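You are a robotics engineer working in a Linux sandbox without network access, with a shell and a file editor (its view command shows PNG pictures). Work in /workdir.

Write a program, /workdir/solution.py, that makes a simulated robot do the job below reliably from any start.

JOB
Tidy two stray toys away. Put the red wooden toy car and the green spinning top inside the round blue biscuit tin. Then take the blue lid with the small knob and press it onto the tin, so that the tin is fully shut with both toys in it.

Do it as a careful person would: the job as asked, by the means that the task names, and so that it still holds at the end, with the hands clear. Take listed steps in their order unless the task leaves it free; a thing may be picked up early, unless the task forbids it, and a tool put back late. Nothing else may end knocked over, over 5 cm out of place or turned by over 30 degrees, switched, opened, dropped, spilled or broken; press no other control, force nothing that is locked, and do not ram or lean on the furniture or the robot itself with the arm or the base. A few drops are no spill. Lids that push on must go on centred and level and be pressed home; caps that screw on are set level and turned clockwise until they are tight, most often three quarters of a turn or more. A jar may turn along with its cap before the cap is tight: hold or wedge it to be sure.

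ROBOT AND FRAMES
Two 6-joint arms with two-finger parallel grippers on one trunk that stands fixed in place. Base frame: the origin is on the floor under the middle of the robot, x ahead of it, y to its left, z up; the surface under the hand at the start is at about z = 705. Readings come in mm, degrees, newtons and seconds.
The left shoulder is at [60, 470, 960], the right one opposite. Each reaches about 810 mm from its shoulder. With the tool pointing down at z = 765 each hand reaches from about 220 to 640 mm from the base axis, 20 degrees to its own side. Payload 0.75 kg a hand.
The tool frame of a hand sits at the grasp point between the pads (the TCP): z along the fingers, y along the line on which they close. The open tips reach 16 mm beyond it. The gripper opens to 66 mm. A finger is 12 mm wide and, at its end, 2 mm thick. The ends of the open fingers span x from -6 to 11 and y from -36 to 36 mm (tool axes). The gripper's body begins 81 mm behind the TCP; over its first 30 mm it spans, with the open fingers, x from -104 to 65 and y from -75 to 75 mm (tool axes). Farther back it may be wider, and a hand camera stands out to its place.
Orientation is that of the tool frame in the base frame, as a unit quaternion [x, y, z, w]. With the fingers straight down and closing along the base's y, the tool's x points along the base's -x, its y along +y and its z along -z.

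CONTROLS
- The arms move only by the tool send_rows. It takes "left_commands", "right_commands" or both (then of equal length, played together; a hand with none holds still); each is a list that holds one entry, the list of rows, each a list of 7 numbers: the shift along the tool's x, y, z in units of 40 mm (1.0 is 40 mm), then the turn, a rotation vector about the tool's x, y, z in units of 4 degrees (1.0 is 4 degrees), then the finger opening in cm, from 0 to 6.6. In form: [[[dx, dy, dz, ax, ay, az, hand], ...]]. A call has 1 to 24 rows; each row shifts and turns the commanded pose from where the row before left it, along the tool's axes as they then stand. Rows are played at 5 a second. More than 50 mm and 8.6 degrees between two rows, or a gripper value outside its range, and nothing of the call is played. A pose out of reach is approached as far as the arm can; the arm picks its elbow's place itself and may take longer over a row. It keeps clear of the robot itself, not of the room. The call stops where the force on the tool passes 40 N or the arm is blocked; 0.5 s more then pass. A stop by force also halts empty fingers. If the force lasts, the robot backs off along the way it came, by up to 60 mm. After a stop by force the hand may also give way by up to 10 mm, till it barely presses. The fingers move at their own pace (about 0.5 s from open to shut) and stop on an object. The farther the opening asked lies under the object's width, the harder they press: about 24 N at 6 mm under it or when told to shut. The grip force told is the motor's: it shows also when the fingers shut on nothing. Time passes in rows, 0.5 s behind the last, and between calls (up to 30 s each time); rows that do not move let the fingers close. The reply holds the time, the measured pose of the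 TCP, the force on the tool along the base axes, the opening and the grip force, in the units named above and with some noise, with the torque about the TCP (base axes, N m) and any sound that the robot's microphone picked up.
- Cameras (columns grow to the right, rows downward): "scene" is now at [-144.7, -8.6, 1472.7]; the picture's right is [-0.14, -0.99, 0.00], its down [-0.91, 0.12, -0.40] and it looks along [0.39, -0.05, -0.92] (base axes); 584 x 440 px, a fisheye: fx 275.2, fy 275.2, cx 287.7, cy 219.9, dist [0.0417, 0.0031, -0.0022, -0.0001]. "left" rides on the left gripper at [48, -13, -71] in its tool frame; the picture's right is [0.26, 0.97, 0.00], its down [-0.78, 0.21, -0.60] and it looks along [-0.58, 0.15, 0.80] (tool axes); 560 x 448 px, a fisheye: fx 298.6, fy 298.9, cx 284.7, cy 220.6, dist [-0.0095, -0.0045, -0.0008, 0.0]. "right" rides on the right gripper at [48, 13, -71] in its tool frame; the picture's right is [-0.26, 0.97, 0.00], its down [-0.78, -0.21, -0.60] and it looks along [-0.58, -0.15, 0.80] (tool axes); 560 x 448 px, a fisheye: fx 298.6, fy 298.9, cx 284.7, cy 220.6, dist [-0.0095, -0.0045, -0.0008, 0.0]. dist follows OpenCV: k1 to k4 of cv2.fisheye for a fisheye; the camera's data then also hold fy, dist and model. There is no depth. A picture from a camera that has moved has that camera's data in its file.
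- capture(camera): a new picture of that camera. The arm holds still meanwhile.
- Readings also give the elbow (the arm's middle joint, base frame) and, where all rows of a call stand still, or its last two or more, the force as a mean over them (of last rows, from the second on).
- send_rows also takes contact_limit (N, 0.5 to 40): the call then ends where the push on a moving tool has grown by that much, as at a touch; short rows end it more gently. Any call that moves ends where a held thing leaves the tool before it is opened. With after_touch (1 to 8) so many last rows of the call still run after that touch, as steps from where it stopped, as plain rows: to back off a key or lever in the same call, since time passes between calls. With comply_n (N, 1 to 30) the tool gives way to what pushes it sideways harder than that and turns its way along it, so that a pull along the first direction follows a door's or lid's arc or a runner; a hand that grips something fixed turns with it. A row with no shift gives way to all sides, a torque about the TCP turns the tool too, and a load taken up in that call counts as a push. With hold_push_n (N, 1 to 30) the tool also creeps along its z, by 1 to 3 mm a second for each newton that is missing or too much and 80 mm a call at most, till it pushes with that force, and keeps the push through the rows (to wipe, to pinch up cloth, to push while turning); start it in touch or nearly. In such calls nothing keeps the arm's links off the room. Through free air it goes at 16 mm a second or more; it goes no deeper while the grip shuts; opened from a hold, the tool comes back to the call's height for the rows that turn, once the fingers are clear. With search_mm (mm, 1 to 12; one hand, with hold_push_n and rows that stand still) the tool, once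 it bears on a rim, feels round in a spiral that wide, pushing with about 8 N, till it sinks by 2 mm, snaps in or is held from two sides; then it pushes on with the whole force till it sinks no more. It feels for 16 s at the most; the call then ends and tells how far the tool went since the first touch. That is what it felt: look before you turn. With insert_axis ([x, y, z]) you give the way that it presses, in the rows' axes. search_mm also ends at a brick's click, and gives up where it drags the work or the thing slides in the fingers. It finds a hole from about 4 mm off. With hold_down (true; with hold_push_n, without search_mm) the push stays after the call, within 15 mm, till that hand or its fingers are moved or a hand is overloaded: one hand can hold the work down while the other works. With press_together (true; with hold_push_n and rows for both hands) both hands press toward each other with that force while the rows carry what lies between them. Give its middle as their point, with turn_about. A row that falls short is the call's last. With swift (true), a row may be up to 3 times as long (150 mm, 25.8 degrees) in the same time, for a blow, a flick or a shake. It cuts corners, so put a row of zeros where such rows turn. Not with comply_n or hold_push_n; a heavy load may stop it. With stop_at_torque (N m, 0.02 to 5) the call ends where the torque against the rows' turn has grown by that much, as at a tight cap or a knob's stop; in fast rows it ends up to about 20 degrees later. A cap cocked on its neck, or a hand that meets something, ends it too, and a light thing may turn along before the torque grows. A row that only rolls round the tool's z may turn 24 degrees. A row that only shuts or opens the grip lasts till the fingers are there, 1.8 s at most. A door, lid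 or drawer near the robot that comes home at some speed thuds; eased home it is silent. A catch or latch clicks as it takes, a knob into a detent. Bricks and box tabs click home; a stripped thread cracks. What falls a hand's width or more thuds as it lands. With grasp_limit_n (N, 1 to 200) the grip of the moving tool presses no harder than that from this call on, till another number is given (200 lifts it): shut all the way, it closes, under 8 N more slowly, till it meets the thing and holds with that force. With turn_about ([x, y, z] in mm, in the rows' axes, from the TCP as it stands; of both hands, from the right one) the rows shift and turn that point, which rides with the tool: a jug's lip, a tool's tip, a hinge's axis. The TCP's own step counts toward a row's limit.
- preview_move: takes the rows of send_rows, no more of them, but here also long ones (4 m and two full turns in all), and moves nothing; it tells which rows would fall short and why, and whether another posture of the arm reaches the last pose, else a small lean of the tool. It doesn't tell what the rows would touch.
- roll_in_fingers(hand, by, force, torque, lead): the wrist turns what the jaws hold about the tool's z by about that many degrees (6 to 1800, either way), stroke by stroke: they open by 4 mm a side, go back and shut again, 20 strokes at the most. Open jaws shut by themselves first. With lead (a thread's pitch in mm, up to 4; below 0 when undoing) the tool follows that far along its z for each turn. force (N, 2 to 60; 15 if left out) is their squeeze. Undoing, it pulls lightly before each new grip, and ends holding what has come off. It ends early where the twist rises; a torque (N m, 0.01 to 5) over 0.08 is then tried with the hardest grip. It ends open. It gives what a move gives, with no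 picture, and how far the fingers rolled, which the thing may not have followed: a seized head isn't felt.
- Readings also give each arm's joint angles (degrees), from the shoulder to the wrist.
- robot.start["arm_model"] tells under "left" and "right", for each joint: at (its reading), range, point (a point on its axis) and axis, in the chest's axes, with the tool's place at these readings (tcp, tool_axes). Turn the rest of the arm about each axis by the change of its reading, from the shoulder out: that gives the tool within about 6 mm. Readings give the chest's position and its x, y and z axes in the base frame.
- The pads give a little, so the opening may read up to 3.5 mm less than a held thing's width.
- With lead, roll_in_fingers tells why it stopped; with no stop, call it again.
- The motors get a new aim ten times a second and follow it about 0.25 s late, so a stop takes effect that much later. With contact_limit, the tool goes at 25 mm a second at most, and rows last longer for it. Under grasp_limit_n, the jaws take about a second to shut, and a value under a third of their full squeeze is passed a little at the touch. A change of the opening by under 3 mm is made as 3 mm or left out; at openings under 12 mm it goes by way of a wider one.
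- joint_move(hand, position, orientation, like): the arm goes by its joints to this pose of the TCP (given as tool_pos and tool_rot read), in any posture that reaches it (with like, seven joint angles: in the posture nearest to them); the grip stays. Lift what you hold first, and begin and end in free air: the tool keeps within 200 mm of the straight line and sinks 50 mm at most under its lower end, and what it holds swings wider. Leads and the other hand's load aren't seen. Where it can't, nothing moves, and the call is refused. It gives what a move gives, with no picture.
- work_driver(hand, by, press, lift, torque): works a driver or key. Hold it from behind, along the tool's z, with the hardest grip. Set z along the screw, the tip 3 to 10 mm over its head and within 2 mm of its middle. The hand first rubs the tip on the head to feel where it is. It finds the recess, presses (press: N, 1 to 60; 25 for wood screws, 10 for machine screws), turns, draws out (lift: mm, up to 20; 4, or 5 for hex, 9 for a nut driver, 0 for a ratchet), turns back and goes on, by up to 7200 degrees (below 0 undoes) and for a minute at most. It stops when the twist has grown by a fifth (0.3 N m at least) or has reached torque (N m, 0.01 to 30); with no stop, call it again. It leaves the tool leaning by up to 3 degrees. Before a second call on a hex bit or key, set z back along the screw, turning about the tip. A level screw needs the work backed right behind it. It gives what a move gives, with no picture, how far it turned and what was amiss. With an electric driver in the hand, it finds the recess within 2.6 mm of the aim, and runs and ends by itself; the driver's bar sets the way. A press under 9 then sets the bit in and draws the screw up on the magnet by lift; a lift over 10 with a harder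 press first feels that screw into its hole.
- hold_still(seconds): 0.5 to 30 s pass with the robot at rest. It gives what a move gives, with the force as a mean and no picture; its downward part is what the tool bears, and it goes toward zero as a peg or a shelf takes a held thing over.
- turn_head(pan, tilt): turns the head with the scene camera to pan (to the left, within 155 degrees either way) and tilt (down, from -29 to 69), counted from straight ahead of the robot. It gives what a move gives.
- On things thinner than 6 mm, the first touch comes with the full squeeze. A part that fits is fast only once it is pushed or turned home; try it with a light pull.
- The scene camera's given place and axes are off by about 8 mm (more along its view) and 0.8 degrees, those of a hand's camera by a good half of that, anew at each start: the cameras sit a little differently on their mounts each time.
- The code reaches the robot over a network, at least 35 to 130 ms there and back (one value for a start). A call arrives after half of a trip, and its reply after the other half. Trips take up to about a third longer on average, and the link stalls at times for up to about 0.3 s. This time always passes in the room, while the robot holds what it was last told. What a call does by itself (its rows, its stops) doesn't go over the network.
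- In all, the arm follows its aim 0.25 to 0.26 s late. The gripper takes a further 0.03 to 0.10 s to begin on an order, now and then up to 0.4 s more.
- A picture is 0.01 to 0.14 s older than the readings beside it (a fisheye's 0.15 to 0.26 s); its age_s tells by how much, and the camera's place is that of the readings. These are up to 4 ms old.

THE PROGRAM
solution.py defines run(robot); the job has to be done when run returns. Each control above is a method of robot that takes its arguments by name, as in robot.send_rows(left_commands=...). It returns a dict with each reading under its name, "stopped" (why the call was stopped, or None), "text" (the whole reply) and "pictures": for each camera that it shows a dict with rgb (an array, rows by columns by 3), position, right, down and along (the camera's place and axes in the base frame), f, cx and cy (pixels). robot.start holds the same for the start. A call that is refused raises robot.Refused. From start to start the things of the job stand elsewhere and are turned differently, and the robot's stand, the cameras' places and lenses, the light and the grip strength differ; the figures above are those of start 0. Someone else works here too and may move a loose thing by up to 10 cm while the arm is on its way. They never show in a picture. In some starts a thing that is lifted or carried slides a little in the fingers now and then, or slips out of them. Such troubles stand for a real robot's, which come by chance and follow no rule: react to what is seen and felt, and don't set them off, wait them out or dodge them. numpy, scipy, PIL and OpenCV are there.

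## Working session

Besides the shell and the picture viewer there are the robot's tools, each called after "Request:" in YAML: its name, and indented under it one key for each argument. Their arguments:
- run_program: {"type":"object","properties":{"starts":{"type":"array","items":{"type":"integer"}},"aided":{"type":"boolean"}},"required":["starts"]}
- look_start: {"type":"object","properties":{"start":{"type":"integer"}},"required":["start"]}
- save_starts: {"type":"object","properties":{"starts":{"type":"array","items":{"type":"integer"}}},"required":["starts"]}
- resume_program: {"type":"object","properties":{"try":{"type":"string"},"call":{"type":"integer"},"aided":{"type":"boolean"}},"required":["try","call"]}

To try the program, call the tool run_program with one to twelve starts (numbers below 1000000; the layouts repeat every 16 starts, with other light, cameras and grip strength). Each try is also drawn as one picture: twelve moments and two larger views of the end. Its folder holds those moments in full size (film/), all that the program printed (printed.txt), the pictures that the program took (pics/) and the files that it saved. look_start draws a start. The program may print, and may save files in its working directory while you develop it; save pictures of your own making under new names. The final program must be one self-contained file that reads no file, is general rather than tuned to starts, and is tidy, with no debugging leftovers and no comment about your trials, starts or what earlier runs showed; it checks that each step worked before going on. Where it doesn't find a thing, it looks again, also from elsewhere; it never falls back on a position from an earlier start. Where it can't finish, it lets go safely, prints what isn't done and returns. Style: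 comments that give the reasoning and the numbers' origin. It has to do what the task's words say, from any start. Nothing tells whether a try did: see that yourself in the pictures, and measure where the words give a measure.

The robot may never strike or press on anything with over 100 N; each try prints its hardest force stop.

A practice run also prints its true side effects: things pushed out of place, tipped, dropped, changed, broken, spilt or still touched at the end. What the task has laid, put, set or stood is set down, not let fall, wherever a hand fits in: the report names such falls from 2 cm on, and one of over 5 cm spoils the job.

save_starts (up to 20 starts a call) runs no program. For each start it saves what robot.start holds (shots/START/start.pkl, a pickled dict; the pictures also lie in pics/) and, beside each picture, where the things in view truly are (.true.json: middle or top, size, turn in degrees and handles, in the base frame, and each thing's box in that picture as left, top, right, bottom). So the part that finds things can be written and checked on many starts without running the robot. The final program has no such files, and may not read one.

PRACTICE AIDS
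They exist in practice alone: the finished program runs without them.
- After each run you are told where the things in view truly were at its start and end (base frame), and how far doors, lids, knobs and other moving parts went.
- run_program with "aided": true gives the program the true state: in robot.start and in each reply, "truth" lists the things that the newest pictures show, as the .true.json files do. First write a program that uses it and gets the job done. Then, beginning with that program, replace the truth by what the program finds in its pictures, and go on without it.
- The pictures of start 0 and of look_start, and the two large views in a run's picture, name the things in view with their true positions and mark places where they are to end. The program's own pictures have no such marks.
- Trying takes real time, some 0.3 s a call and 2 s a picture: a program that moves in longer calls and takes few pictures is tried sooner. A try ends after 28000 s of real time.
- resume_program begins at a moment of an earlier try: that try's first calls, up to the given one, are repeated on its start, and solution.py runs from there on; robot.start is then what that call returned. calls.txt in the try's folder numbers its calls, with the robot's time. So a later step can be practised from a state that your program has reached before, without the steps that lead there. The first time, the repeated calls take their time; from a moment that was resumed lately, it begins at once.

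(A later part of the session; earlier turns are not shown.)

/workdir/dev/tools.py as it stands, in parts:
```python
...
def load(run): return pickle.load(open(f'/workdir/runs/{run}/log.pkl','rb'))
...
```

```bash
cd /workdir && cat src/p2_vision.py
```

```text
# ---------------------------------------------------------------- models of the things
# All sizes were measured in calibrated close-up pictures.

TIN_RADIUS, TIN_HEIGHT = 98.5, 83.8
LID_RADIUS, LID_SKIRT, KNOB_WIDTH, KNOB_HEIGHT = 99.9, 13., 20., 34.
# The car's side outline (x toward its nose, z up), the half width of its body, and its wheels.
CAR_PROFILE = np.array([(-61.3, 9), (61.3, 9), (61.3, 26.5), (30.8, 35), (14.2, 59.5),
                        (-30.2, 59.5), (-48.8, 36), (-61.3, 30)])
CAR_HALF_WIDTH, WHEEL_X, WHEEL_RADIUS, WHEEL_OUTSIDE = 18.8, 36., 16., 31.
# The top's two green parts as (radius, distance along its axis from the middle of the white band).
TOP_CONE = np.array([(24, 2.2), (21.2, 7), (16, 15), (8.3, 23), (0, 31.3)])
TOP_STEM = np.array([(0, -41.7), (4.1, -41.7), (4.1, -12), (21, -5.5), (24, -2.2)])
TOP_RADIUS = 25.
# Sections through a finger: z, least and greatest x, thickness from its pad outward (tool axes).
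FINGER = np.array([(-81, -24, 24, 31), (-54, -30, 31, 31), (-39, -24, 25, 28), (-24, -18, 18, 22),
                   (-4, -11, 14, 12), (16, -4, 9, 3)], float)
# Three straight edges of a finger that its hand's camera sees in outline, and the way out of it.
FINGER_EDGES = [((-1.7, -.1, 15.8), (7.6, -.1, 15.8), (0, -1, 1)),
                ((-1.7, -.1, 15.8), (-18.2, 4.5, -30), (-1, -1, 0)),
                ((7.6, 3.4, 15.8), (15.3, 17.6, -20), (1, 1, 0))]


class Shape:
    """A solid as samples of its edges, in rows of point, tangent, two face normals and way out.

    An edge is in outline where just one of its faces is turned to the eye. solid(X) tells what
    fills the points X: 0 nothing, 1 the thing's own tint, 2 another colour. rests are the poses,
    over the surface under it, in which the thing can lie. skin are points all over its surface.
    """

    def __init__(self, tint, edges, solid, skin=(), rests=(Pose(),)):
        self.tint, self.edges, self.solid, self.rests = tint, np.vstack(edges), solid, rests
        self.skin = np.vstack([np.zeros((0, 3)), *skin])
        points = self.edges[:, :3]
        self.middle = (points.min(0) + points.max(0)) / 2
        self.radius = np.linalg.norm(points - self.middle, axis=1).max()

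    def outline(self, eye):
        sight = eye - self.edges[:, :3]
        first, second = ((sight * self.edges[:, k:k + 3]).sum(1) > 0 for k in (6, 9))
        return self.edges[first != second]


def circle(radius, z, step=6.):
    angle = np.linspace(0, 2 * np.pi, int(2 * np.pi * radius / step) + 1, endpoint=False)
    return np.c_[radius * np.cos(angle), radius * np.sin(angle), 0 * angle + z]


def straight_edge(a, b, first, second, out, step=3.):
    a, b = np.array(a, float), np.array(b, float)
    count = max(1, round(np.linalg.norm(b - a) / step))
    return np.array([[*(a + (b - a) * (k + .5) / count), *unit(b - a), *first, *second, *out]
                     for k in range(count)])


def turned_edges(profile, around):
    """Edges of a body of revolution about z. An end off the axis is a border of its paint."""
    angle = np.arange(around) * 2 * np.pi / around
    half = np.pi / around

    def ring(v, shift=0.):
        return np.c_[v[0] * np.cos(angle + shift), v[0] * np.sin(angle + shift), 0 * angle + v[1]]

    profile = np.array(profile, float)
    along = unit(np.diff(profile, axis=0))
    normal = np.c_[along[:, 1], -along[:, 0]]
    tangent, rows = ring((1, 0), np.pi / 2), []
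    for k, (a, b) in enumerate(zip(profile, profile[1:])):
        if k and along[k] @ normal[k - 1] < 0:      # only convex corners can be in outline
            rows.append(np.hstack([ring(a), tangent, ring(normal[k - 1]), ring(normal[k]),
                                   ring(normal[k - 1] + normal[k])])[::max(1, int(20 / a[0]))])
        count = max(1, round(np.linalg.norm(b - a) / 3)) if a[1] != b[1] else 0
        for j in range(count):
            rows.append(np.hstack([ring(a + (b - a) * (j + .5) / count), ring(along[k]),
                                   ring(normal[k], -half), ring(normal[k], half), ring(normal[k])]))
    for k, way in ((0, -1), (-1, 1)):
        if profile[k, 0] > 0:
            rows.append(np.hstack([ring(profile[k]), tangent, ring(normal[k]), 0 * tangent,
                                   ring(way * along[k])]))
    return rows


def tin_shape():
    def solid(X):
        r = np.hypot(X[..., 0], X[..., 1])
        return (r < TIN_RADIUS - 1) & (r > TIN_RADIUS - 6) & (X[..., 2] < TIN_HEIGHT - 1)
    profile = [(0, 0), (TIN_RADIUS, 0), (TIN_RADIUS, TIN_HEIGHT), (0, TIN_HEIGHT)]
    skin = [circle(TIN_RADIUS - 1, *ring) for ring in ((TIN_HEIGHT + 1, 6), (15, 12), (50, 12))]
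    return Shape('blue', turned_edges(profile, 160), solid, skin)


def lid_shape():
    def solid(X):
        return ((np.hypot(X[..., 0], X[..., 1]) < LID_RADIUS - 1)
                & (abs(X[..., 2] - LID_SKIRT / 2) < LID_SKIRT / 2 - 1))
    profile = [(0, 0), (LID_RADIUS, 0), (LID_RADIUS, LID_SKIRT), (0, LID_SKIRT)]
    skin = [circle(LID_RADIUS, 0, 12), circle(LID_RADIUS, LID_SKIRT, 12), circle(60, LID_SKIRT, 20),
            circle(KNOB_WIDTH / 2, KNOB_HEIGHT)]
    return Shape('blue', turned_edges(profile, 160), solid, skin)


def car_shape():
    corners = np.insert(CAR_PROFILE, 1, 0, axis=1)
    along = unit(np.roll(corners, -1, 0) - corners)
    normal = np.c_[along[:, 2], along[:, 1], -along[:, 0]]
    across, rows = np.array([0., 1, 0]), []
    for k, a in enumerate(corners):
        b = corners[(k + 1) % len(corners)]
        for side in (across, -across):
            rows.append(straight_edge(a + CAR_HALF_WIDTH * side, b + CAR_HALF_WIDTH * side,
                                      normal[k], side, normal[k] + side))
        if along[k] @ normal[k - 1] < 0:
            rows.append(straight_edge(a - CAR_HALF_WIDTH * across, a + CAR_HALF_WIDTH * across,
                                      normal[k - 1], normal[k], normal[k - 1] + normal[k]))
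    roof = CAR_PROFILE[:1:-1]

    def solid(X):
        x, y, z = X[..., 0], abs(X[..., 1]), X[..., 2]
        body = ((y < CAR_HALF_WIDTH) & (z > CAR_PROFILE[0, 1])
                & (z < np.interp(x, roof[:, 0], roof[:, 1], left=-1, right=-1)))
        wheel = ((y < WHEEL_OUTSIDE) & (y > CAR_HALF_WIDTH)
                 & (np.hypot(abs(x) - WHEEL_X, z - WHEEL_RADIUS) < WHEEL_RADIUS))
        return body + 2 * wheel
    rests = (Pose(), Pose((0, 0, WHEEL_OUTSIDE), rot_x(90 * DEG)),
             Pose((0, 0, WHEEL_OUTSIDE), rot_x(-90 * DEG)),
             Pose((0, 0, CAR_PROFILE[:, 1].max()), rot_x(180 * DEG)))
    wheels = [circle(WHEEL_RADIUS, y, 8)[:, [0, 2, 1]] + (x, 0, WHEEL_RADIUS)
              for x in (-WHEEL_X, WHEEL_X) for y in (-WHEEL_OUTSIDE, WHEEL_OUTSIDE)]
    return Shape('red', rows, solid, [np.vstack(rows)[::3, :3], *wheels], rests)


def top_shape():
    profile = np.vstack([TOP_STEM[1:], TOP_CONE])

    def solid(X):
        z = X[..., 2]
        inside = np.hypot(X[..., 0], X[..., 1]) < np.interp(z, profile[:, 1], profile[:, 0], 0, 0)
        return inside * (1 + (abs(z) < TOP_CONE[0, 1]))
    # It lies on its rim and its stem, or on the flank of its cone; both follow from its outline.
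    rests = (Pose((0, 0, 22.5), rot_y(-60.5 * DEG)), Pose((0, 0, 21.5), rot_y(-121 * DEG)))
    return Shape('green', turned_edges(TOP_CONE, 48) + turned_edges(TOP_STEM, 48), solid,
                 [circle(r, z) for r, z in (*profile, (4.1, -27), (TOP_RADIUS, 0))], rests)


def fingers_shape(opening):
    rows = []
    for sign in (1, -1):
        for a, b, out in FINGER_EDGES:
            a, b, out = (np.array(v) * (1, sign, 1) for v in (a, b, out))
            pad = (0, sign * opening / 2, 0)
            rows.append(straight_edge(a + pad, b + pad, (1, 0, 0), (0, 0, 0), out, 1.5))

    def solid(X):       # grown by 3 mm: it masks what the fingers may hide
        x, y, z = X[..., 0], abs(X[..., 1]) - opening / 2, X[..., 2]
        low, high, thick = (np.interp(z, FINGER[:, 0], FINGER[:, k]) for k in (1, 2, 3))
        return (z < 19) & (x > low - 3) & (x < high + 3) & (y > -3) & (y < thick + 3)
    return Shape('dark', rows, solid)


TIN, LID, CAR, TOP = tin_shape(), lid_shape(), car_shape(), top_shape()
LEAST_AREA = {CAR: 1500, TOP: 350}      # mm^2 of its colour: about a quarter of what a toy shows


class Thing:
    """A shape at a pose; score (0 to 1) is the part of its outline that a picture bore out."""

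    def __init__(self, shape, pose, score=0.):
        self.shape, self.pose, self.score = shape, pose, score

    @property
    def p(self):
        return self.pose.p

    @property
    def middle(self):
        return self.pose.to_world(self.shape.middle)

    @property
    def skin(self):
        return self.pose.to_world(self.shape.skin)

    def solid(self, X):
        return self.shape.solid(self.pose.to_local(X))


# ---------------------------------------------------------------- pictures

class View:
    """A picture with its camera, and its colours as they compare with those of the table."""

    def __init__(self, picture, side=None, q=None, opening=None):
        self.side, self.q = side, q
        self.told = Pose(picture['position'], Rotation.from_matrix(
            np.array([picture['right'], picture['down'], picture['along']], float).T).as_matrix())
        self.focal = np.array([picture['f'], picture.get('fy', picture['f'])])
        self.centre = np.array([picture['cx'], picture['cy']])
        self.lens = np.r_[picture.get('dist', np.zeros(4))[::-1], 1]
        self.fingers = Thing(fingers_shape(opening), Pose()) if side else None
        self.mount = forward(side, q).inverse() @ self.told if side else self.told
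        self.correct(np.zeros(12))

        # Light and colour cast vary, so all colours are divided by that of the yellowish wood.
        rgb = np.asarray(picture['rgb'], np.float32)
        r, g, b = rgb.transpose(2, 0, 1)
        wood = (b < .8 * g) & (r > .85 * g) & (r < 1.5 * g) & (g > 25)
        r, g, b = (rgb / (np.median(rgb[wood], axis=0) if wood.any() else (150, 130, 70))
                   ).transpose(2, 0, 1)
        # Each tint is nought on wood in any shade; the weights make red and green nought on grey
        # and white too. A hue is a tint for its brightness, and so the same in light and shade.
        red = .86 * r - g + .14 * b
        self.tints = {'red': red, 'green': -red, 'blue': b - g, 'dark': -g}
        self.light = cv2.blur((r + g) / 2, (3, 3))
        self.hues = {k: cv2.blur(v, (3, 3)) / (self.light + .1) for k, v in self.tints.items()}
        self.wood = np.float32((abs(self.hues['red']) < .2) & (self.hues['blue'] < .28)
                               & (self.light > .25))

    def correct(self, errors):
        """Set the camera where it truly is, given six joint offsets and its error on the mount."""
        self.camera = self.mount.moved(errors[6:9], errors[9:] * DEG)
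        if self.side:
            self.fingers.pose = forward(self.side, self.q + errors[:6] * DEG)
            self.camera = self.fingers.pose @ self.camera

    def tinted(self, toy):
        """The pixels of a toy's colour."""
        # The car's red hue is 0.5 to 0.8 and the top's green one 0.2 to 0.5. Blue paint has some
        # green too, but a blue hue of 1 or more.
        least = .35 if toy is CAR else .15
        return np.uint8((self.hues[toy.tint] > least) & (self.hues['blue'] < .6))

    def pixels(self, X):
        """Where points show in the picture, by OpenCV's fisheye model."""
        local = self.camera.to_local(X)
        across = np.maximum(np.hypot(local[..., 0], local[..., 1]), 1e-9)
        angle = np.arctan2(across, local[..., 2])
        stretch = angle * np.polyval(self.lens, angle ** 2) / across
        return local[..., :2] * stretch[..., None] * self.focal + self.centre

    def rays(self, uv):
        m = (np.asarray(uv, float) - self.centre) / self.focal
        angle = bent = np.maximum(np.linalg.norm(m, axis=-1, keepdims=True), 1e-9)
        for _ in range(6):
            angle = bent / np.polyval(self.lens, angle ** 2)
        return np.concatenate([m * np.sin(angle) / bent, np.cos(angle)], -1) @ self.camera.R.T

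    def pixel_size(self, X):
        """The mm that a pixel spans at the point X."""
        return np.linalg.norm(X - self.camera.p) / self.focal[0]

    def at_height(self, uv, z):
        ray = self.rays(uv)
        return self.camera.p + ray * (z - self.camera.p[2]) / np.minimum(ray[..., 2:], -1e-3)

    def in_frame(self, uv):
        """Inside the picture and short of the fisheye's black corners."""
        size = np.array(self.light.shape[::-1])
        return (((uv > 2) & (uv < size - 3)).all(-1)
                & (np.linalg.norm(uv - size / 2, axis=-1) < .55 * size[0]))

    @staticmethod
    def sample(image, uv):
        return map_coordinates(image, [uv[..., 1], uv[..., 0]], np.float32, order=1, mode='nearest')

    def behind(self, X, thing):
        back = unit(self.camera.p - X)[:, None]
        return thing.solid(X[:, None] + back * np.arange(8, 260, 4.)[:, None]).any(1)

    def visible(self, X, others=()):
        """Whether the points X are in the picture, and not behind the fingers or other things."""
        seen = self.in_frame(self.pixels(X))
        for thing in others:
            seen &= ~self.behind(X, thing)
        if self.fingers:
            near = unit(X - self.camera.p)[:, None] * np.arange(15, 130, 3.)[:, None]
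            seen &= ~self.fingers.solid(self.camera.p + near).any(1)
        return seen


# ---------------------------------------------------------------- fitting outlines

def find_edges(view, thing, reach, others=(), least=.5):
    """Look across the thing's expected outline, reach pixels each way, for its true edge.

    Gives the outline's points (thing's frame), the edge pixels found, the outline's normals in
    the picture and the number of points that ought to show (this least part of the outline).
    """
    edges = thing.shape.outline(thing.pose.to_local(view.camera.p))
    X = thing.pose.to_world(edges[:, :3])
    tangent, out = edges[:, 3:6] @ thing.pose.R.T, edges[:, 12:] @ thing.pose.R.T
    if thing is view.fingers:
        bare = seen = view.in_frame(view.pixels(X))
    else:
        bare = ~view.behind(X + .7 * unit(out), thing)
        seen = bare & view.visible(X, others)
    points, X, tangent, out = edges[seen, :3], X[seen], tangent[seen], out[seen]
    uv = view.pixels(X)
    along = unit(view.pixels(X + .1 * tangent) - uv)
    normal = np.c_[along[:, 1], -along[:, 0]]
    normal *= np.sign(((view.pixels(X + .1 * out) - uv) * normal).sum(1))[:, None]

    # An edge is a steep drop of the tint, with the thing's hue inside it and much less outside.
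    tint = thing.shape.tint
    offsets = np.arange(-reach - 3, reach + 3.1, .5)
    line = uv[:, None] + normal[:, None] * offsets[:, None]
    profile = sum(view.sample(view.tints[tint], line + k * along[:, None]) for k in (-1, 0, 1)) / 3
    drop = -gaussian_filter1d(profile, 2, axis=1, order=1)
    inside, outside = line - 2.5 * normal[:, None], line + 2.5 * normal[:, None]
    if tint == 'dark':                  # the fingers are told only from the wood
        plausible = (view.sample(view.wood, outside) > .5) & (
            view.sample(view.light, inside) < .75 * view.sample(view.light, outside))
    else:
        hue = view.sample(view.hues[tint], inside)
        plausible = (hue > .13) & (view.sample(view.hues[tint], outside) < .65 * hue)
    merit = drop * plausible / (1 + (offsets / reach) ** 2)
    merit[:, 1:-1] *= (drop[:, 1:-1] >= drop[:, :-2]) & (drop[:, 1:-1] >= drop[:, 2:])
    row, peak = np.arange(len(uv)), 6 + merit[:, 6:-6].argmax(1)
    before, best, after = (drop[row, peak + k] for k in (-1, 0, 1))
    fine = np.clip(.5 * (after - before) / np.maximum(2 * best - before - after, 1e-9), -1, 1)
    found = uv + normal * (offsets[peak] + .5 * fine)[:, None]
    good = (merit[row, peak] > .004) & view.in_frame(found)     # more than the grain gives
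    return points[good], found[good], normal[good], max(len(uv), least * bare.sum(), 1)


def misses(view, pose, edges):
    """How far, in pixels, the outline at this pose lies outside the edges that were found."""
    points, found, normal, _ = edges
    return ((view.pixels(pose.to_world(points)) - found) * normal).sum(1)


# How far a thing may be from where it was expected: x, y, z in mm, then turns in degrees.
RESTING = np.array([40, 40, 2, .5, .5, 40])     # on its surface, seen by a calibrated camera
UNTURNED = np.array([40, 40, 2, .5, .5, .5])    # the same, once a good view has shown its turn
ROUGH = np.array([40, 40, 12, 3, 3, 40])        # before the calibration
PROPPED = np.array([40, 40, 20, 15, 15, 40])    # resting on something else
LOOSE = np.array([6, 6, 6, 8, 8, 8])            # in the fingers


def fit(view, thing, slack=RESTING, reaches=(10, 6, 3, 2), others=(), least=.5):
    """The thing moved so that its outline lies on the view's edges, sought ever closer to it."""
    def placed(x):
        turn = x[3:] * DEG
        if thing.shape is not CAR:      # a round thing's spin would pass for shrinking: no spin
            turn = turn_between(thing.pose.R[:, 2], rot_exp(turn) @ thing.pose.R[:, 2])
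        return Thing(thing.shape, thing.pose.moved(x[:3], turn))

    def residuals(x):
        return misses(view, placed(x).pose, edges)

    x = np.zeros(6)
    for reach in reaches:
        edges = find_edges(view, placed(x), reach, others, least)
        x = robust_solve(residuals, x, slack, 1., reach / 4, 2)
    score = (abs(residuals(x)) < 1.5).sum() / edges[3]
    return Thing(thing.shape, thing.pose.moved(x[:3], x[3:] * DEG), score)


# ---------------------------------------------------------------- searching a picture
# In clear view a thing scores over 0.8, and half hidden about 0.5. A block or a ring of a toy's
# colour scores up to 0.7 as that toy, since there the covered patch counts too.

FOUND, SURE = .7, .75

def correlate(image, kernel):
    return cv2.filter2D(np.float32(image), -1, np.float32(kernel), borderType=cv2.BORDER_CONSTANT)


def find_round(view, shape, floor=TABLE, near=None, within=160., slack=RESTING, others=()):
    """The tin or the lid, standing at the height floor; None if the picture doesn't show it.

    The picture is mapped onto the plane of the thing's upper face. There the lid is a blue disc
    and the tin's mouth a metal-grey one; the best matches of such a disc are fitted.
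    """
    radius, height = (TIN_RADIUS, TIN_HEIGHT) if shape is TIN else (LID_RADIUS, LID_SKIRT)
    step = 6.
    x, y = np.meshgrid(np.arange(60, 860, step), np.arange(-720, 720, step), indexing='ij')
    plane = np.stack([x, y, 0 * x + floor + height], -1)
    uv = view.pixels(plane)
    blue, light = view.sample(view.hues['blue'], uv), view.sample(view.light, uv)
    # The blue hue is 0.3 to 0.8 on bare metal and 1.0 to 1.7 on the paint.
    match = (blue > .25) & (blue < .9) & (light > .15) if shape is TIN else blue > .9
    match[match] = view.visible(plane[match], others)
    r = step * np.hypot(*np.ogrid[-22:23, -22:23])
    disc, ring = r < radius - 5, (r > radius + 5) & (r < radius + 30)
    merit = correlate(match, disc / disc.sum() - ring / ring.sum())
    merit[(x < 160) | (x > 760)] = 0        # off the table, or beyond the arms' reach
    if near is not None:
        merit[flat_distance(plane, near) > within] = 0
    best = None
    for _ in range(3):
        peak = np.unravel_index(merit.argmax(), merit.shape)
        if merit[peak] < .28:       # hardly a quarter of such a disc
            break
        merit[flat_distance(plane, plane[peak]) < 80] = 0
        wide = 25 / view.pixel_size(plane[peak])
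        thing = fit(view, Thing(shape, Pose(plane[peak] - height * UP)), slack,
                    (round(wide), round(wide * .7), round(wide * .4) + 1, 4, 2), others)
        face = thing.pose.to_world(shape.edges[::5, :3] * (.6, .6, 0) + height * UP)
        hue = view.sample(view.hues['blue'], view.pixels(face[view.visible(face, others)]))
        painted = (hue > .9).sum() > len(hue) / 2
        if painted == (shape is LID) and thing.score > (best.score if best else .5):
            best = thing
    return best


def stencil(view, thing, uv):
    """For a grid of pixels: 1 where the thing's own tint would show, -1 in a margin round that."""
    distance = np.linalg.norm(thing.middle - view.camera.p)
    depth = distance + np.linspace(-1, 1, 48) * thing.shape.radius
    filled = thing.solid(view.camera.p + view.rays(uv)[..., None, :] * depth[:, None])
    nearest = (filled > 0).argmax(-1)[..., None]
    drawn = np.float32(np.take_along_axis(filled, nearest, -1)[..., 0] == 1)
    return 2 * drawn - cv2.dilate(drawn, np.ones((5, 5), np.uint8))


def white_band(view, thing, others):
    """The part of the top's band that shows pale; this tells it from green blocks and rings."""
    out = unit(circle(TOP_RADIUS, 0, 2)) @ thing.pose.R.T
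    X = thing.p + TOP_RADIUS * out
    facing = ((out * unit(view.camera.p - X)).sum(1) > .4) & view.visible(X + out, others)
    uv = view.pixels(X[facing])
    green, blue = view.sample(view.hues['green'], uv), view.sample(view.hues['blue'], uv)
    return ((green < .25) & (blue > .1) & (blue < .7)).sum() / max(len(uv), 12)


def window(view, shape, spot):
    """A grid of pixels round a spot, twice as wide as a toy there."""
    grid = np.arange(-29, 30) * shape.radius / 14 / view.pixel_size(spot)
    return view.pixels(spot) + np.stack(np.meshgrid(grid, grid), -1)


def fit_toy(view, toy, slack, others):
    """As fit, but scored mostly by how it covers the patch of its colour: gloss hides edges."""
    wide = max(2, round(6 / view.pixel_size(toy.middle)))
    toy = fit(view, toy, slack, (wide, wide, max(2, wide // 2), max(2, wide // 4), 2), others)
    uv = window(view, toy.shape, toy.middle)
    kernel = stencil(view, toy, uv)
    uv, inner = uv[kernel != 0], kernel[kernel != 0] > 0
    seen = view.visible(view.at_height(uv, toy.middle[2]), others)
    patch = view.sample(view.tinted(toy.shape), uv) > .5
    # Glare is bright and greyer than the wood; it may well lie on the toy, so it counts less.
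    glare = (view.sample(view.light, uv) > .8) & (view.sample(view.hues['blue'], uv) > .15) & ~patch
    hit, missed = (seen & inner & patch).sum(), ((seen & (inner != patch)) * (1 - .6 * glare)).sum()
    overlap = hit / max(hit + missed, .6 * inner.sum(), 1)
    toy.score = (2 * overlap + toy.score) / 3
    return toy


def match_toy(view, shape, spot, floor, slack, others):
    """The toy as it best explains the tinted pixels round a spot, with its score.

    Stencils of the toy, turned every way, are slid over the picture; the best are fitted.
    """
    uv = window(view, shape, spot)
    under = view.at_height(uv, spot[2]).reshape(-1, 3)
    patch = view.sample(view.tinted(shape), uv) > .5
    image = (2 * patch - 1) * view.visible(under, others).reshape(patch.shape)
    best = Thing(shape, Pose())
    for rest in shape.rests:
        guesses = [Thing(shape, Pose(floor * UP, rot_z(yaw * DEG)) @ rest)
                   for yaw in range(0, 360, 30)]
        for toy in guesses:
            toy.pose.p[:2] += (spot - toy.middle)[:2]
            kernel = stencil(view, toy, uv[11:-11, 11:-11])
            merit = correlate(image, kernel / abs(kernel).sum())
            toy.pose.p += under[merit.argmax()] - spot
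            toy.score = merit.max()
        for toy in sorted(guesses, key=lambda guess: -guess.score)[:4]:
            if toy.score < .4:
                break
            toy = fit_toy(view, toy, slack, others)
            toy.score -= .03 * (rest is not shape.rests[0])     # the usual way wins a tie
            if shape is TOP:
                toy.score *= .6 + .4 * min(1, 1.5 * white_band(view, toy, others))
            best = max(best, toy, key=lambda t: t.score)
        if best.score > .85:
            break
    return best


def find_toy(view, shape, floor=TABLE, near=None, within=160., slack=RESTING, others=()):
    """The car or the top, lying at the height floor; None if the picture doesn't show it."""
    _, _, stats, middles = cv2.connectedComponentsWithStats(view.tinted(shape))
    best = None
    for count, middle in zip(stats[1:, cv2.CC_STAT_AREA], middles[1:]):
        spot = view.at_height(middle, floor + 25)
        area = count * view.pixel_size(spot) ** 2
        toy_sized = count > 25 and 1 < area / LEAST_AREA[shape] < 20
        on_table = 180 < spot[0] < 720 and abs(spot[1]) < 620
        if toy_sized and on_table and (near is None or flat_distance(spot, near) < within):
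            thing = match_toy(view, shape, spot, floor, slack, others)
            if thing.score > (best.score if best else FOUND):
                best = thing
    return best


def find(view, shape, **where):
    """Any of the four things; None if the picture doesn't show it."""
    search = find_toy if shape in (CAR, TOP) else find_round
    found = [search(view, shape, **where)]
    if shape is not TIN and view.side and not (found[0] and found[0].score > .8):
        # It may have fallen onto something: a toy onto a ring, the lid against the tin or onto it.
        # So loose a fit has to be a better one.
        for height in (35, 78) if shape is LID else (10,):
            thing = search(view, shape, TABLE + height, **{**where, 'slack': PROPPED})
            if thing and thing.score > (found[0].score + .05 if found[0] else SURE + .02):
                found.append(thing)
    return max(filter(None, found), key=lambda thing: thing.score, default=None)


def find_held(view, thing):
    """A thing in the fingers, in which it may have slid along the pads or swung between them."""
    tool, best = view.fingers.pose, Thing(thing.shape, thing.pose)
    slips = product((0, 10, 20), (0, -15, 15, -35, 35))         # mm and degrees
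    for slide, swing in sorted(slips, key=lambda slip: slip[0] + abs(slip[1])):
        guess = tool @ Pose((0, 0, slide), rot_y(swing * DEG)) @ tool.inverse() @ thing.pose
        found = fit(view, Thing(thing.shape, guess), LOOSE, (24, 16, 10, 6, 3, 2), least=.25)
        best = max(best, found, key=lambda t: t.score)
        if best.score > .6:
            break
    return best


def patch_in_tin(view, shape, tin):
    """The middle of a toy's colour in the tin, seen from above; None if there is too little."""
    steps = np.arange(-96, 97, 2.)      # 4 mm^2 to a point
    X = tin.p + combinations(steps, steps, [25]).T
    X = X[flat_distance(X, tin.p) < TIN_RADIUS - 8]     # the wall mirrors the toys
    X = X[view.visible(X, [tin])]
    X = X[view.sample(view.tinted(shape), view.pixels(X)) > .5]
    return X.mean(0) if 4 * len(X) > LEAST_AREA[shape] else None
```

```bash
cd /workdir && cat src/p3_arm.py; cat dev/wrap.py; cat dev/dv.py
```

```text
# ---------------------------------------------------------------- moving an arm

OPEN = 66.                      # the gripper's full opening
CRUISE = TABLE + 170            # with the TCP this high, the hand and its load clear the tin
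CARRYING = 25.                  # mm a row: a loaded hand moves a little slower than an empty one
# Measured in degrees: how far each joint droops under the arm's weight (see weight), and how far
# it trails its command, unloaded and loaded. The last two are a tenth low, so as not to overshoot.
DROOP = np.array([0, 1.85, .33, 0, 0, 0]) * DEG
FRICTION = np.array([.14, .7, .17, .08, .17, .12]) * DEG
LOADED_FRICTION = np.array([0, .45, .18, 0, 0, 0]) * DEG
LEVER = np.array([550, 550, 350, 200, 200, 100])        # about how far from each joint the tips are
# In a hand camera's picture, the fingers leave the part round this ray free (camera axes).
CLEAR_RAY = unit([0, -.38, 1])


class Setback(Exception):
    """A step didn't go as planned; it can be begun again."""


def weight(q):
    """The moments of the arm's weight about its joints, about 1 when it is stretched out level."""
    forearm = np.sin(q[1] + q[2])
    return np.array([0, .68 * np.sin(q[1] + UPPER_SKEW) + .37 * forearm, forearm, 0, 0, 0])


class Link:
    """The way to the robot. It notes whether the lid's catch was last heard to snap or to pop."""

    def __init__(self, robot):
        self.robot, self.start, self.latched = robot, robot.start, False

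    def call(self, control, **arguments):
        reply = getattr(self.robot, control)(**arguments)
        for sound in re.findall('snap|pop', str(reply.get('heard'))):
            self.latched = sound == 'snap'
        return reply

    def picture(self, camera):
        return self.call('capture', camera=camera)['pictures'][camera]


class Arm:
    """One arm with its hand and camera. Its methods take true poses, not those that it reads."""

    def __init__(self, link, side):
        self.link, self.side = link, side
        self.errors = np.zeros(12)      # as View.correct takes them
        self.read(link.start)
        self.aim, self.grip = forward(side, self.q), OPEN       # what it was last told
        self.bias = np.zeros(6)         # what droop and friction don't explain of a joint's miss
        self.way = np.zeros(6)          # -1 to 1: the way each joint last moved
        self.mount = View(link.start['pictures'][side], side, self.q, OPEN).mount

    def read(self, reply):
        self.q = joint_angles(self.side, reply)
        self.opening = reply[self.side + '_opening']
        self.force = np.array(reply[self.side + '_contact_force'])

    @property
    def joints(self):
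        """The true joint angles; q are those that it reads."""
        return self.q + self.errors[:6] * DEG

    @property
    def pose(self):
        return forward(self.side, self.joints)

    def send(self, aims):
        """Command these poses, one a row, in the units and the 24 rows a call of send_rows."""
        for first in range(0, len(aims), 24):
            rows = []
            for aim in aims[first:first + 24]:
                step, self.aim = self.aim.inverse() @ aim, aim
                row = np.r_[step.p / 40, rot_log(step.R) / (4 * DEG), self.grip / 10]
                rows.append(row.tolist())
            reply = self.link.call('send_rows', **{self.side + '_commands': [rows]})
            self.read(reply)
            if reply['stopped']:        # the command is then set to where the arm has got to
                self.aim, self.way = forward(self.side, self.q), np.zeros(6)
                raise Setback(reply['stopped'])

    def anchor(self):
        """Rows are steps from the last command, known only roughly at the start or after a stop.

        A joint move to where the arm is anyway makes it exact.
        """
        self.read(self.link.call(
            'joint_move', hand=self.side, position=self.aim.p.tolist(),
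            orientation=Rotation.from_matrix(self.aim.R).as_quat().tolist(),
            like=np.insert(self.q / DEG, 2, 0).tolist()))
        self.bias, self.way = np.zeros(6), np.zeros(6)

    def lead(self, q):
        """How far the command must lead the joints, given the way that they move."""
        return (FRICTION + LOADED_FRICTION * abs(weight(q))) * self.way - DROOP * weight(q)

    def follow(self, path, free=True, tries=3):
        """Go through these true joint angles, one a row. In free air the bias is learnt anew."""
        readings = np.array(path) - self.errors[:6] * DEG
        q, aims = self.q, [self.aim]
        for wanted in readings:
            self.way, q = np.clip(self.way + (wanted - q) / (.05 * DEG), -1, 1), wanted
            aim = forward(self.side, wanted + self.bias + self.lead(wanted))
            aims += aims[-1].way_to(aim, 49, 8.5 * DEG)     # a row may be 50 mm and 8.6 degrees
        try:
            self.send(aims[1:] + aims[-1:])
        except Setback as stop:
            # A stretched arm's force reading is mostly friction (see strain): it goes on.
            if tries == 1 or 'force' not in str(stop) or self.q[2] - UPPER_SKEW > 45 * DEG:
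                raise
            self.follow(path[np.linalg.norm(readings - self.q, axis=1).argmin():], free, tries - 1)
            return
        if free:
            miss = inverse(self.side, self.aim) - self.q
            self.bias = np.clip(miss - self.lead(self.q), -3 * DEG, 3 * DEG)

    def line(self, goal, step=20., free=True):
        """Go straight to a pose, by step mm a row."""
        way = self.pose.way_to(goal, step, 5 * DEG)
        self.follow([inverse(self.side, pose) for pose in way], free)

    def swing(self, goal, step=35.):
        """Go to a pose with all joints turning evenly, easing in and out; the way bows upward."""
        start, end = self.joints, inverse(self.side, goal)
        poses = [forward(self.side, start + (end - start) * k / 8) for k in range(9)]
        rows = sum(max(np.linalg.norm(a.p - b.p) / step, a.angle_to(b) / (7 * DEG))
                   for a, b in zip(poses, poses[1:]))
        speed = np.r_[.5, np.ones(int(rows)), .5]
        self.follow([start + (end - start) * t for t in np.cumsum(speed) / speed.sum()])

    def settle(self, goal, tolerance=1.5, rounds=4):
        """Work off what friction has left of the way to a pose; 1 degree counts as 1.5 mm."""
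        wanted = inverse(self.side, goal)
        for _ in range(rounds):
            pose, q = self.pose, self.joints
            if max(np.linalg.norm(goal.p - pose.p), pose.angle_to(goal) / DEG * 1.5) < tolerance:
                break
            # A joint that is nearly there is left alone: it would only jump past its place.
            self.follow([np.where(abs(wanted - q) * LEVER > tolerance / 3, wanted, q)])

    def nudge(self, point, goal, step=2., free=True):
        """Bring a point that rides with the tool to a goal a few mm away, to about 0.3 mm.

        The elbow sticks and then jumps by 2 mm, so it is left at rest in the middle of its
        friction, and the waist, the shoulder and the wrist's bend do the work.
        """
        q, used, miss = self.joints, np.eye(6)[[0, 1, 4]], goal - self.pose.to_world(point)
        J = jacobian(lambda angles: forward(self.side, angles).to_world(point), q, used)
        change = np.linalg.solve(J, miss) @ used
        count = int(np.linalg.norm(miss) / step) + 1
        self.way[2] = 0
        self.follow([q + change * (k + 1) / count for k in range(count)], free)

    def lower(self, goal):
        """Go down to a pose in short steps; less far if the hand lags, for its load then rests."""
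        for height in (*np.arange(self.pose.p[2] - goal.p[2] - 8, 2, -8), 0):
            self.line(goal.moved(height * UP), 4, free=False)
            if self.pose.p[2] > goal.p[2] + height + 6:     # in free air it lags by 3 mm at most
                break

    def set_grip(self, opening):
        """Work the fingers, which takes up to a second, with the arm pushing on nothing."""
        self.grip, self.way = opening, np.zeros(6)
        self.follow([self.joints] * 4, free=False)

    def cruising(self, pose):
        """The pose at cruising height over this one, drawn in or tipped to spare the elbow."""
        pose = pose.moved(max(0, CRUISE - pose.p[2]) * UP)
        out = heading(bearing(pose.p - shoulder(self.side)))
        back, tip = combinations(range(0, 81, 5), range(-20, 21, 5))[..., None]
        near = Pose(pose.p - back * out,
                    Rotation.from_rotvec(tip * DEG * np.cross(out, UP)).as_matrix() @ pose.R)
        best = (strain(self.side, near) + (back + 3 * abs(tip))[:, 0] / 20).argmin()
        return Pose(near.p[best], near.R[best])

    def rise(self):
        """Go straight up until hand and load are over the tin's rim, then on to cruising height."""
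        pose = self.pose
        clear = pose.moved((TABLE + TIN_HEIGHT + 50 - pose.p[2]) * UP)
        if pose.p[2] < clear.p[2] - 10 and strain(self.side, clear) < 100:
            self.line(clear)
        if self.pose.p[2] < CRUISE - 10:
            self.line(self.cruising(self.pose))

    def look(self):
        view = View(self.link.picture(self.side), self.side, self.q, self.opening)
        view.correct(self.errors)
        return view

    def viewpoint(self, target, distance, lean=0., roll=0.):
        """A pose from which the camera has the target in clear view, leaning more if it must."""
        azimuth = bearing(target - shoulder(self.side))
        R = np.array([tool_axes(azimuth, lean + more, roll) for more in np.arange(0, 50, 4) * DEG])
        poses = Pose(target - R @ self.mount.to_world(distance * CLEAR_RAY), R)
        costs = strain(self.side, poses) + .3 * np.arange(len(R))
        best = costs.argmin()
        return Pose(poses.p[best], R[best]) if costs[best] < 100 else None

    @property
    def parked(self):
        """A pose out of the other arm's way and out of the scene camera's view of the table."""
        return Pose(shoulder(self.side) + (250, 40 * MIRROR[self.side], 30), tool_axes(0))


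# ---------------------------------------------------------------- calibration

# Likely sizes of an arm's errors: joint offsets (degrees), camera shift (mm) and turn (degrees).
ERROR_SIZES = np.array([.7, .6, .7, 3, 2, 3, 6, 6, 8, .45, .45, .45])


def calibrate(arms, sightings):
    """Find the arms' errors from (view, thing) pairs: the tin or the lid as each view showed it.

    The errors are those with which all views agree on one tin and one lid, standing on the table,
    and show the fingers where they are. Gives the two things.
    """
    counts = [sum(view.side == side for view, _ in sightings) for side in arms]
    if min(counts) < 4 or len({thing.shape for _, thing in sightings}) < 2:
        raise Setback('too few views showed the tin and the lid')
    views = list({id(view): view for view, _ in sightings}.values())
    middle = {shape: np.median([t.p for _, t in sightings if t.shape is shape], axis=0)
              for shape in (TIN, LID)}
    for view in views:
        view.correct(arms[view.side].errors)

    def apply(x):
        for k, arm in enumerate(arms.values()):
            arm.errors = x[12 * k:12 * k + 12].copy()
        for view in views:
            view.correct(arms[view.side].errors)
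        return {shape: Thing(shape, Pose((*middle[shape][:2] + x[k:k + 2], TABLE)))
                for shape, k in ((TIN, 24), (LID, 26))}

    def residuals(x):
        things = apply(x)
        rounds = [misses(v, things[t.shape].pose, e) for (v, t), e in zip(sightings, edges)]
        fingers = [misses(v, v.fingers.pose, e) for v, e in zip(views, finger_edges)]
        return np.concatenate(rounds + fingers)

    # The edges that each view showed by itself are kept until the views agree within 5 pixels.
    x = np.r_[(*(arm.errors for arm in arms.values()), np.zeros(4))]
    prior = np.r_[ERROR_SIZES, ERROR_SIZES, [50] * 4]
    edges = first = [find_edges(view, t, 2) for view, t in sightings]
    for reach in (30, 30, 20, 10, 5, 3, 2):
        things = apply(x)
        if reach <= 5:
            edges = [find_edges(view, things[t.shape], reach, [things[TIN]] * (t.shape is LID))
                     for view, t in sightings]
        finger_edges = [find_edges(view, view.fingers, reach) for view in views]
        x = robust_solve(residuals, x, prior, 2., reach / 4, 2)
    things = apply(x)
    off = sorted(np.median(abs(misses(v, things[t.shape].pose, e)))
                 for (v, t), e in zip(sightings, first))
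    dbg('calibration', np.round(off[:-4:-1], 2).tolist())  # DEV
    # Good views agree to about a pixel. Several that don't mean that a thing was moved meanwhile.
    if off[-2] > 4:
        apply(0 * x)
        raise Setback('the views of the tin and the lid disagree')
    return things[TIN], things[LID]


# ================= DEV ONLY: logging wrapper
import pickle as _pickle, traceback as _tb, time as _time
np.set_printoptions(suppress=True, linewidth=170, precision=1)
LOG = []
STATE = dict(truth={}, calls=0, clock=0)
class _Robot:
    def __init__(s, r): s._r = r; s.start = r.start; s.Refused = r.Refused; s._note(r.start)
    def _note(s, r):
        for t in r.get('truth') or []:
            if not (t['name'] == 'toy car' and t['centre'][1] < -450): STATE['truth'][t['name']] = t
        STATE['clock'] = r.get('clock', STATE['clock'])
    def __getattr__(s, name):
        f = getattr(s._r, name)
        def call(**kw):
            r = f(**kw); STATE['calls'] += 1; s._note(r); STATE['last'] = r
            if name == 'capture' and kw['camera'] == 'scene':
                LOG.append(dict(kind='pic', cam='scene', side=None, pic=r['pictures']['scene'], truth=r.get('truth'), call=STATE['calls']))
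            if name != 'capture':
                LOG.append(dict(kind='call', name=name, kw=kw, r={k: v for k, v in r.items() if k != 'pictures'}, call=STATE['calls']))
            if r.get('stopped') or r.get('heard'): print(f'[{STATE["calls"]}] !!', r.get('stopped') or '', r.get('heard') or '')
            return r
        return call
_look = Arm.look
def _logged_look(self):
    v = _look(self); r = STATE['last']
    LOG.append(dict(kind='pic', cam=self.side, side=self.side, pic=r['pictures'][self.side], q=self.q, opening=self.opening,
                    errors=self.errors.copy(), truth=r.get('truth'), call=STATE['calls']))
    return v
Arm.look = _logged_look
def dbg(*a): print(f'[{STATE["calls"]}]', ' '.join(' '.join(map(str, a)).replace('array', '').replace('np.float64', '').replace('[ ', '[').replace(' ]', ']').split()))
def tl(*a):
    T = STATE['truth']
    if not T: return ''
    a, b = T['lid'], T['biscuit tin']; return f"TRUE {np.subtract(a['centre'], b['centre'])} tilt {a['tilt']}"
def te(thing):
    T = STATE['truth']
    if not T or not thing: return ''
    t = T.get({id(CAR): 'toy car', id(TOP): 'spinning top', id(LID): 'lid', id(TIN): 'biscuit tin'}[id(thing.shape)])
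    return t and f"err {(thing.middle - t['centre'])[:2]}"
def true_thing(shape):
    t = STATE['truth'][{id(CAR): 'toy car', id(TOP): 'spinning top', id(LID): 'lid', id(TIN): 'biscuit tin'}[id(shape)]]
    return Thing(shape, Pose([*t['centre'][:2], TABLE], rot_z(t['yaw'] * DEG)) @ shape.rests[0])
_run = run
def run(robot):
    import io, contextlib
    out = io.StringIO()
    try:
        with contextlib.redirect_stdout(out):
            try: _run(_Robot(robot))
            except Exception: print(_tb.format_exc())
    finally:
        _pickle.dump(LOG, open('log.pkl', 'wb')); open('dbg.txt', 'w').write(out.getvalue())
        print('\n'.join(l[:110] for l in out.getvalue().split('\n') if not l.startswith('[') or '!!' in l or '] end' in l))
# dev helpers on top of the real source
import sys; sys.path.insert(0,'/workdir/dev')
from tools import *
for _f in sorted(glob.glob('/workdir/src/p*.py')): exec(compile(open(_f).read(),_f,'exec'))
def dbg(*a): print(*a)
def te(t): return ''
def tl(*a): return ''
def mkview(e):
    if e['cam']=='scene': return View(e['pic'])
    v=View(e['pic'],e['side'],e['q'],e['opening']); v.correct(e.get('errors',np.zeros(12))); v.rgb=e['pic']['rgb']; return v
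def startviews(s):
    d=pickle.load(open(f'/workdir/shots/{s}/start.pkl','rb')); V={'scene':View(d['pictures']['scene'])}
    for side in MIRROR:
        V[side]=View(d['pictures'][side],side,joint_angles(side,d),d[side+'_opening'])
    for k in V: V[k].rgb=d['pictures'][k]['rgb']
    T=[t for c in V for t in json.load(open(f'/workdir/shots/{s}/pics/000_{c}.true.json'))['things']]
    return V,T
def tr(T,name): return [t for t in T if t['name']==name and not (name=='toy car' and t['centre'][1]<-450)][0]
def truething(T,name):
    t=tr(T,name); sh={'toy car':CAR,'spinning top':TOP,'lid':LID,'biscuit tin':TIN}[name]
    return Thing(sh,Pose([*t['centre'][:2],TABLE],rot_z(t['yaw']*DEG))@sh.rests[0])
def draw(view,rgb,things,crop=None,scale=1,others=(),reach=2):
    im=cv2.resize(rgb,None,fx=scale,fy=scale,interpolation=cv2.INTER_CUBIC) if scale!=1 else rgb.copy()
    for t in things:
        e=t.shape.outline(t.pose.to_local(view.camera.p)); X=t.pose.to_world(e[:,:3])
        if t is not view.fingers: X=X[view.visible(X+.7*unit(e[:,12:]@t.pose.R.T),[t,*others])]
        for u in (view.pixels(X)+.5)*scale-.5: cv2.circle(im,(int(round(u[0])),int(round(u[1]))),1 if scale>1 else 0,(255,0,255),-1)
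        for u in (find_edges(view,t,reach,others)[1]+.5)*scale-.5: cv2.circle(im,(int(round(u[0])),int(round(u[1]))),1 if scale>1 else 0,(0,255,255),-1)
    if crop is not None:
        c=((view.pixels(crop[0])+.5)*scale).astype(int); h=int(crop[1]*scale); im=np.pad(im,((h,h),(h,h),(0,0))); c=np.clip(c,0,[im.shape[1]-2*h,im.shape[0]-2*h]); im=im[c[1]:c[1]+2*h,c[0]:c[0]+2*h]
    return im

np.set_printoptions(suppress=True,linewidth=170,precision=1)
def calviews(runs=('007_start9','007_start12','003_start2','003_start8','005_start10')):
    """(name, view, errors, truth list) for calibrated runs"""
    Z=pickle.load(open('/workdir/dev/Z.pkl','rb'))
    for run in runs:
        P=pics(run); T=[t for e in P for t in e['truth']]
        for k,e in enumerate(P):
            if not e['side'] or e['cam']=='scene': continue
            z=Z[run,e['side']] if (run,e['side']) in Z else pickle.load(open(f'/workdir/dev/cal_{run}.pkl','rb'))[e['side']]
            v=mkview(e); v.correct(z); yield f'{run[9:]}{e["side"][0]}{k}',v,z,T
```

```bash
cd /workdir && python3 - <<'E'
from PIL import Image, ImageDraw
import glob
names=['048_left','052_left','067_left','073_left','081_left','083_left','088_left','094_left','121_left','132_left','135_left','148_left']
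W,H=560,448
im=Image.new('RGB',(W*3,H*4))
for k,n in enumerate(names):
    a=Image.open(f'runs/022_start141/pics/{n}.png').convert('RGB'); ImageDraw.Draw(a).text((5,5),n,fill=(255,255,0)); im.paste(a,(W*(k%3),H*(k//3)))
im.save('/tmp/s.png')
E
python3 - <<'E'
import pickle
L=pickle.load(open('/workdir/runs/022_start141/log.pkl','rb'))
last=None
for e in L:
    T=e.get('truth') if e['kind']=='pic' else None
    if T:
        for t in T:
            if t['name']=='toy car' and t['centre'][1]>-450:
                print(e['call'],e['cam'],t['centre'],t.get('yaw'),t.get('tilt'),t.get('size'))
E
```

```text
6 scene [357.0, 145.0, 736.0] 16.0 0 [125.0, 62.0, 62.0]
8 right [357.0, 145.0, 736.0] 16.0 0 [125.0, 62.0, 62.0]
10 right [357.0, 145.0, 736.0] 16.0 0 [125.0, 62.0, 62.0]
12 right [357.0, 145.0, 736.0] 16.0 0 [125.0, 62.0, 62.0]
14 right [357.0, 145.0, 736.0] 16.0 0 [125.0, 62.0, 62.0]
16 right [357.0, 145.0, 736.0] 16.0 0 [125.0, 62.0, 62.0]
18 right [357.0, 145.0, 736.0] 16.0 0 [125.0, 62.0, 62.0]
22 left [357.0, 145.0, 736.0] 16.0 0 [125.0, 62.0, 62.0]
24 left [357.0, 145.0, 736.0] 16.0 0 [125.0, 62.0, 62.0]
26 left [357.0, 145.0, 736.0] 16.0 0 [125.0, 62.0, 62.0]
28 left [357.0, 145.0, 736.0] 16.0 0 [125.0, 62.0, 62.0]
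30 left [357.0, 145.0, 736.0] 16.0 0 [125.0, 62.0, 62.0]
34 right [357.0, 145.0, 736.0] 16.0 0 [125.0, 62.0, 62.0]
38 left [357.0, 145.0, 736.0] 16.0 0 [125.0, 62.0, 62.0]
41 left [217.0, 130.0, 728.0] 11.0 14 [125.0, 62.0, 62.0]
49 right [217.0, 130.0, 728.0] 11.0 14 [125.0, 62.0, 62.0]
53 left [217.0, 130.0, 728.0] 11.0 14 [125.0, 62.0, 62.0]
56 scene [217.0, 130.0, 728.0] 11.0 14 [125.0, 62.0, 62.0]
58 left [217.0, 130.0, 728.0] 11.0 14 [125.0, 62.0, 62.0]
60 left [217.0, 130.0, 728.0] 11.0 14 [125.0, 62.0, 62.0]
62 left [217.0, 130.0, 728.0] 11.0 14 [125.0, 62.0, 62.0]
64 left [217.0, 130.0, 728.0] 11.0 14 [125.0, 62.0, 62.0]
66 left [217.0, 130.0, 728.0] 11.0 14 [125.0, 62.0, 62.0]
70 left [217.0, 130.0, 728.0] 11.0 14 [125.0, 62.0, 62.0]
75 left [217.0, 130.0, 728.0] 11.0 14 [125.0, 62.0, 62.0]
94 right [217.0, 130.0, 728.0] 11.0 14 [125.0, 62.0, 62.0]
98 left [217.0, 130.0, 728.0] 11.0 14 [125.0, 62.0, 62.0]
101 scene [217.0, 130.0, 728.0] 11.0 14 [125.0, 62.0, 62.0]
103 left [217.0, 130.0, 728.0] 11.0 14 [125.0, 62.0, 62.0]
105 left [217.0, 130.0, 728.0] 11.0 14 [125.0, 62.0, 62.0]
107 left [217.0, 130.0, 728.0] 11.0 14 [125.0, 62.0, 62.0]
110 left [217.0, 130.0, 728.0] 11.0 14 [125.0, 62.0, 62.0]
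122 left [214.0, 111.0, 864.0] 13.0 53 [125.0, 62.0, 62.0]
133 right [794.0, -10.0, 31.0] 7.0 0 [125.0, 62.0, 62.0]
137 left [794.0, -10.0, 31.0] 7.0 0 [125.0, 62.0, 62.0]
```

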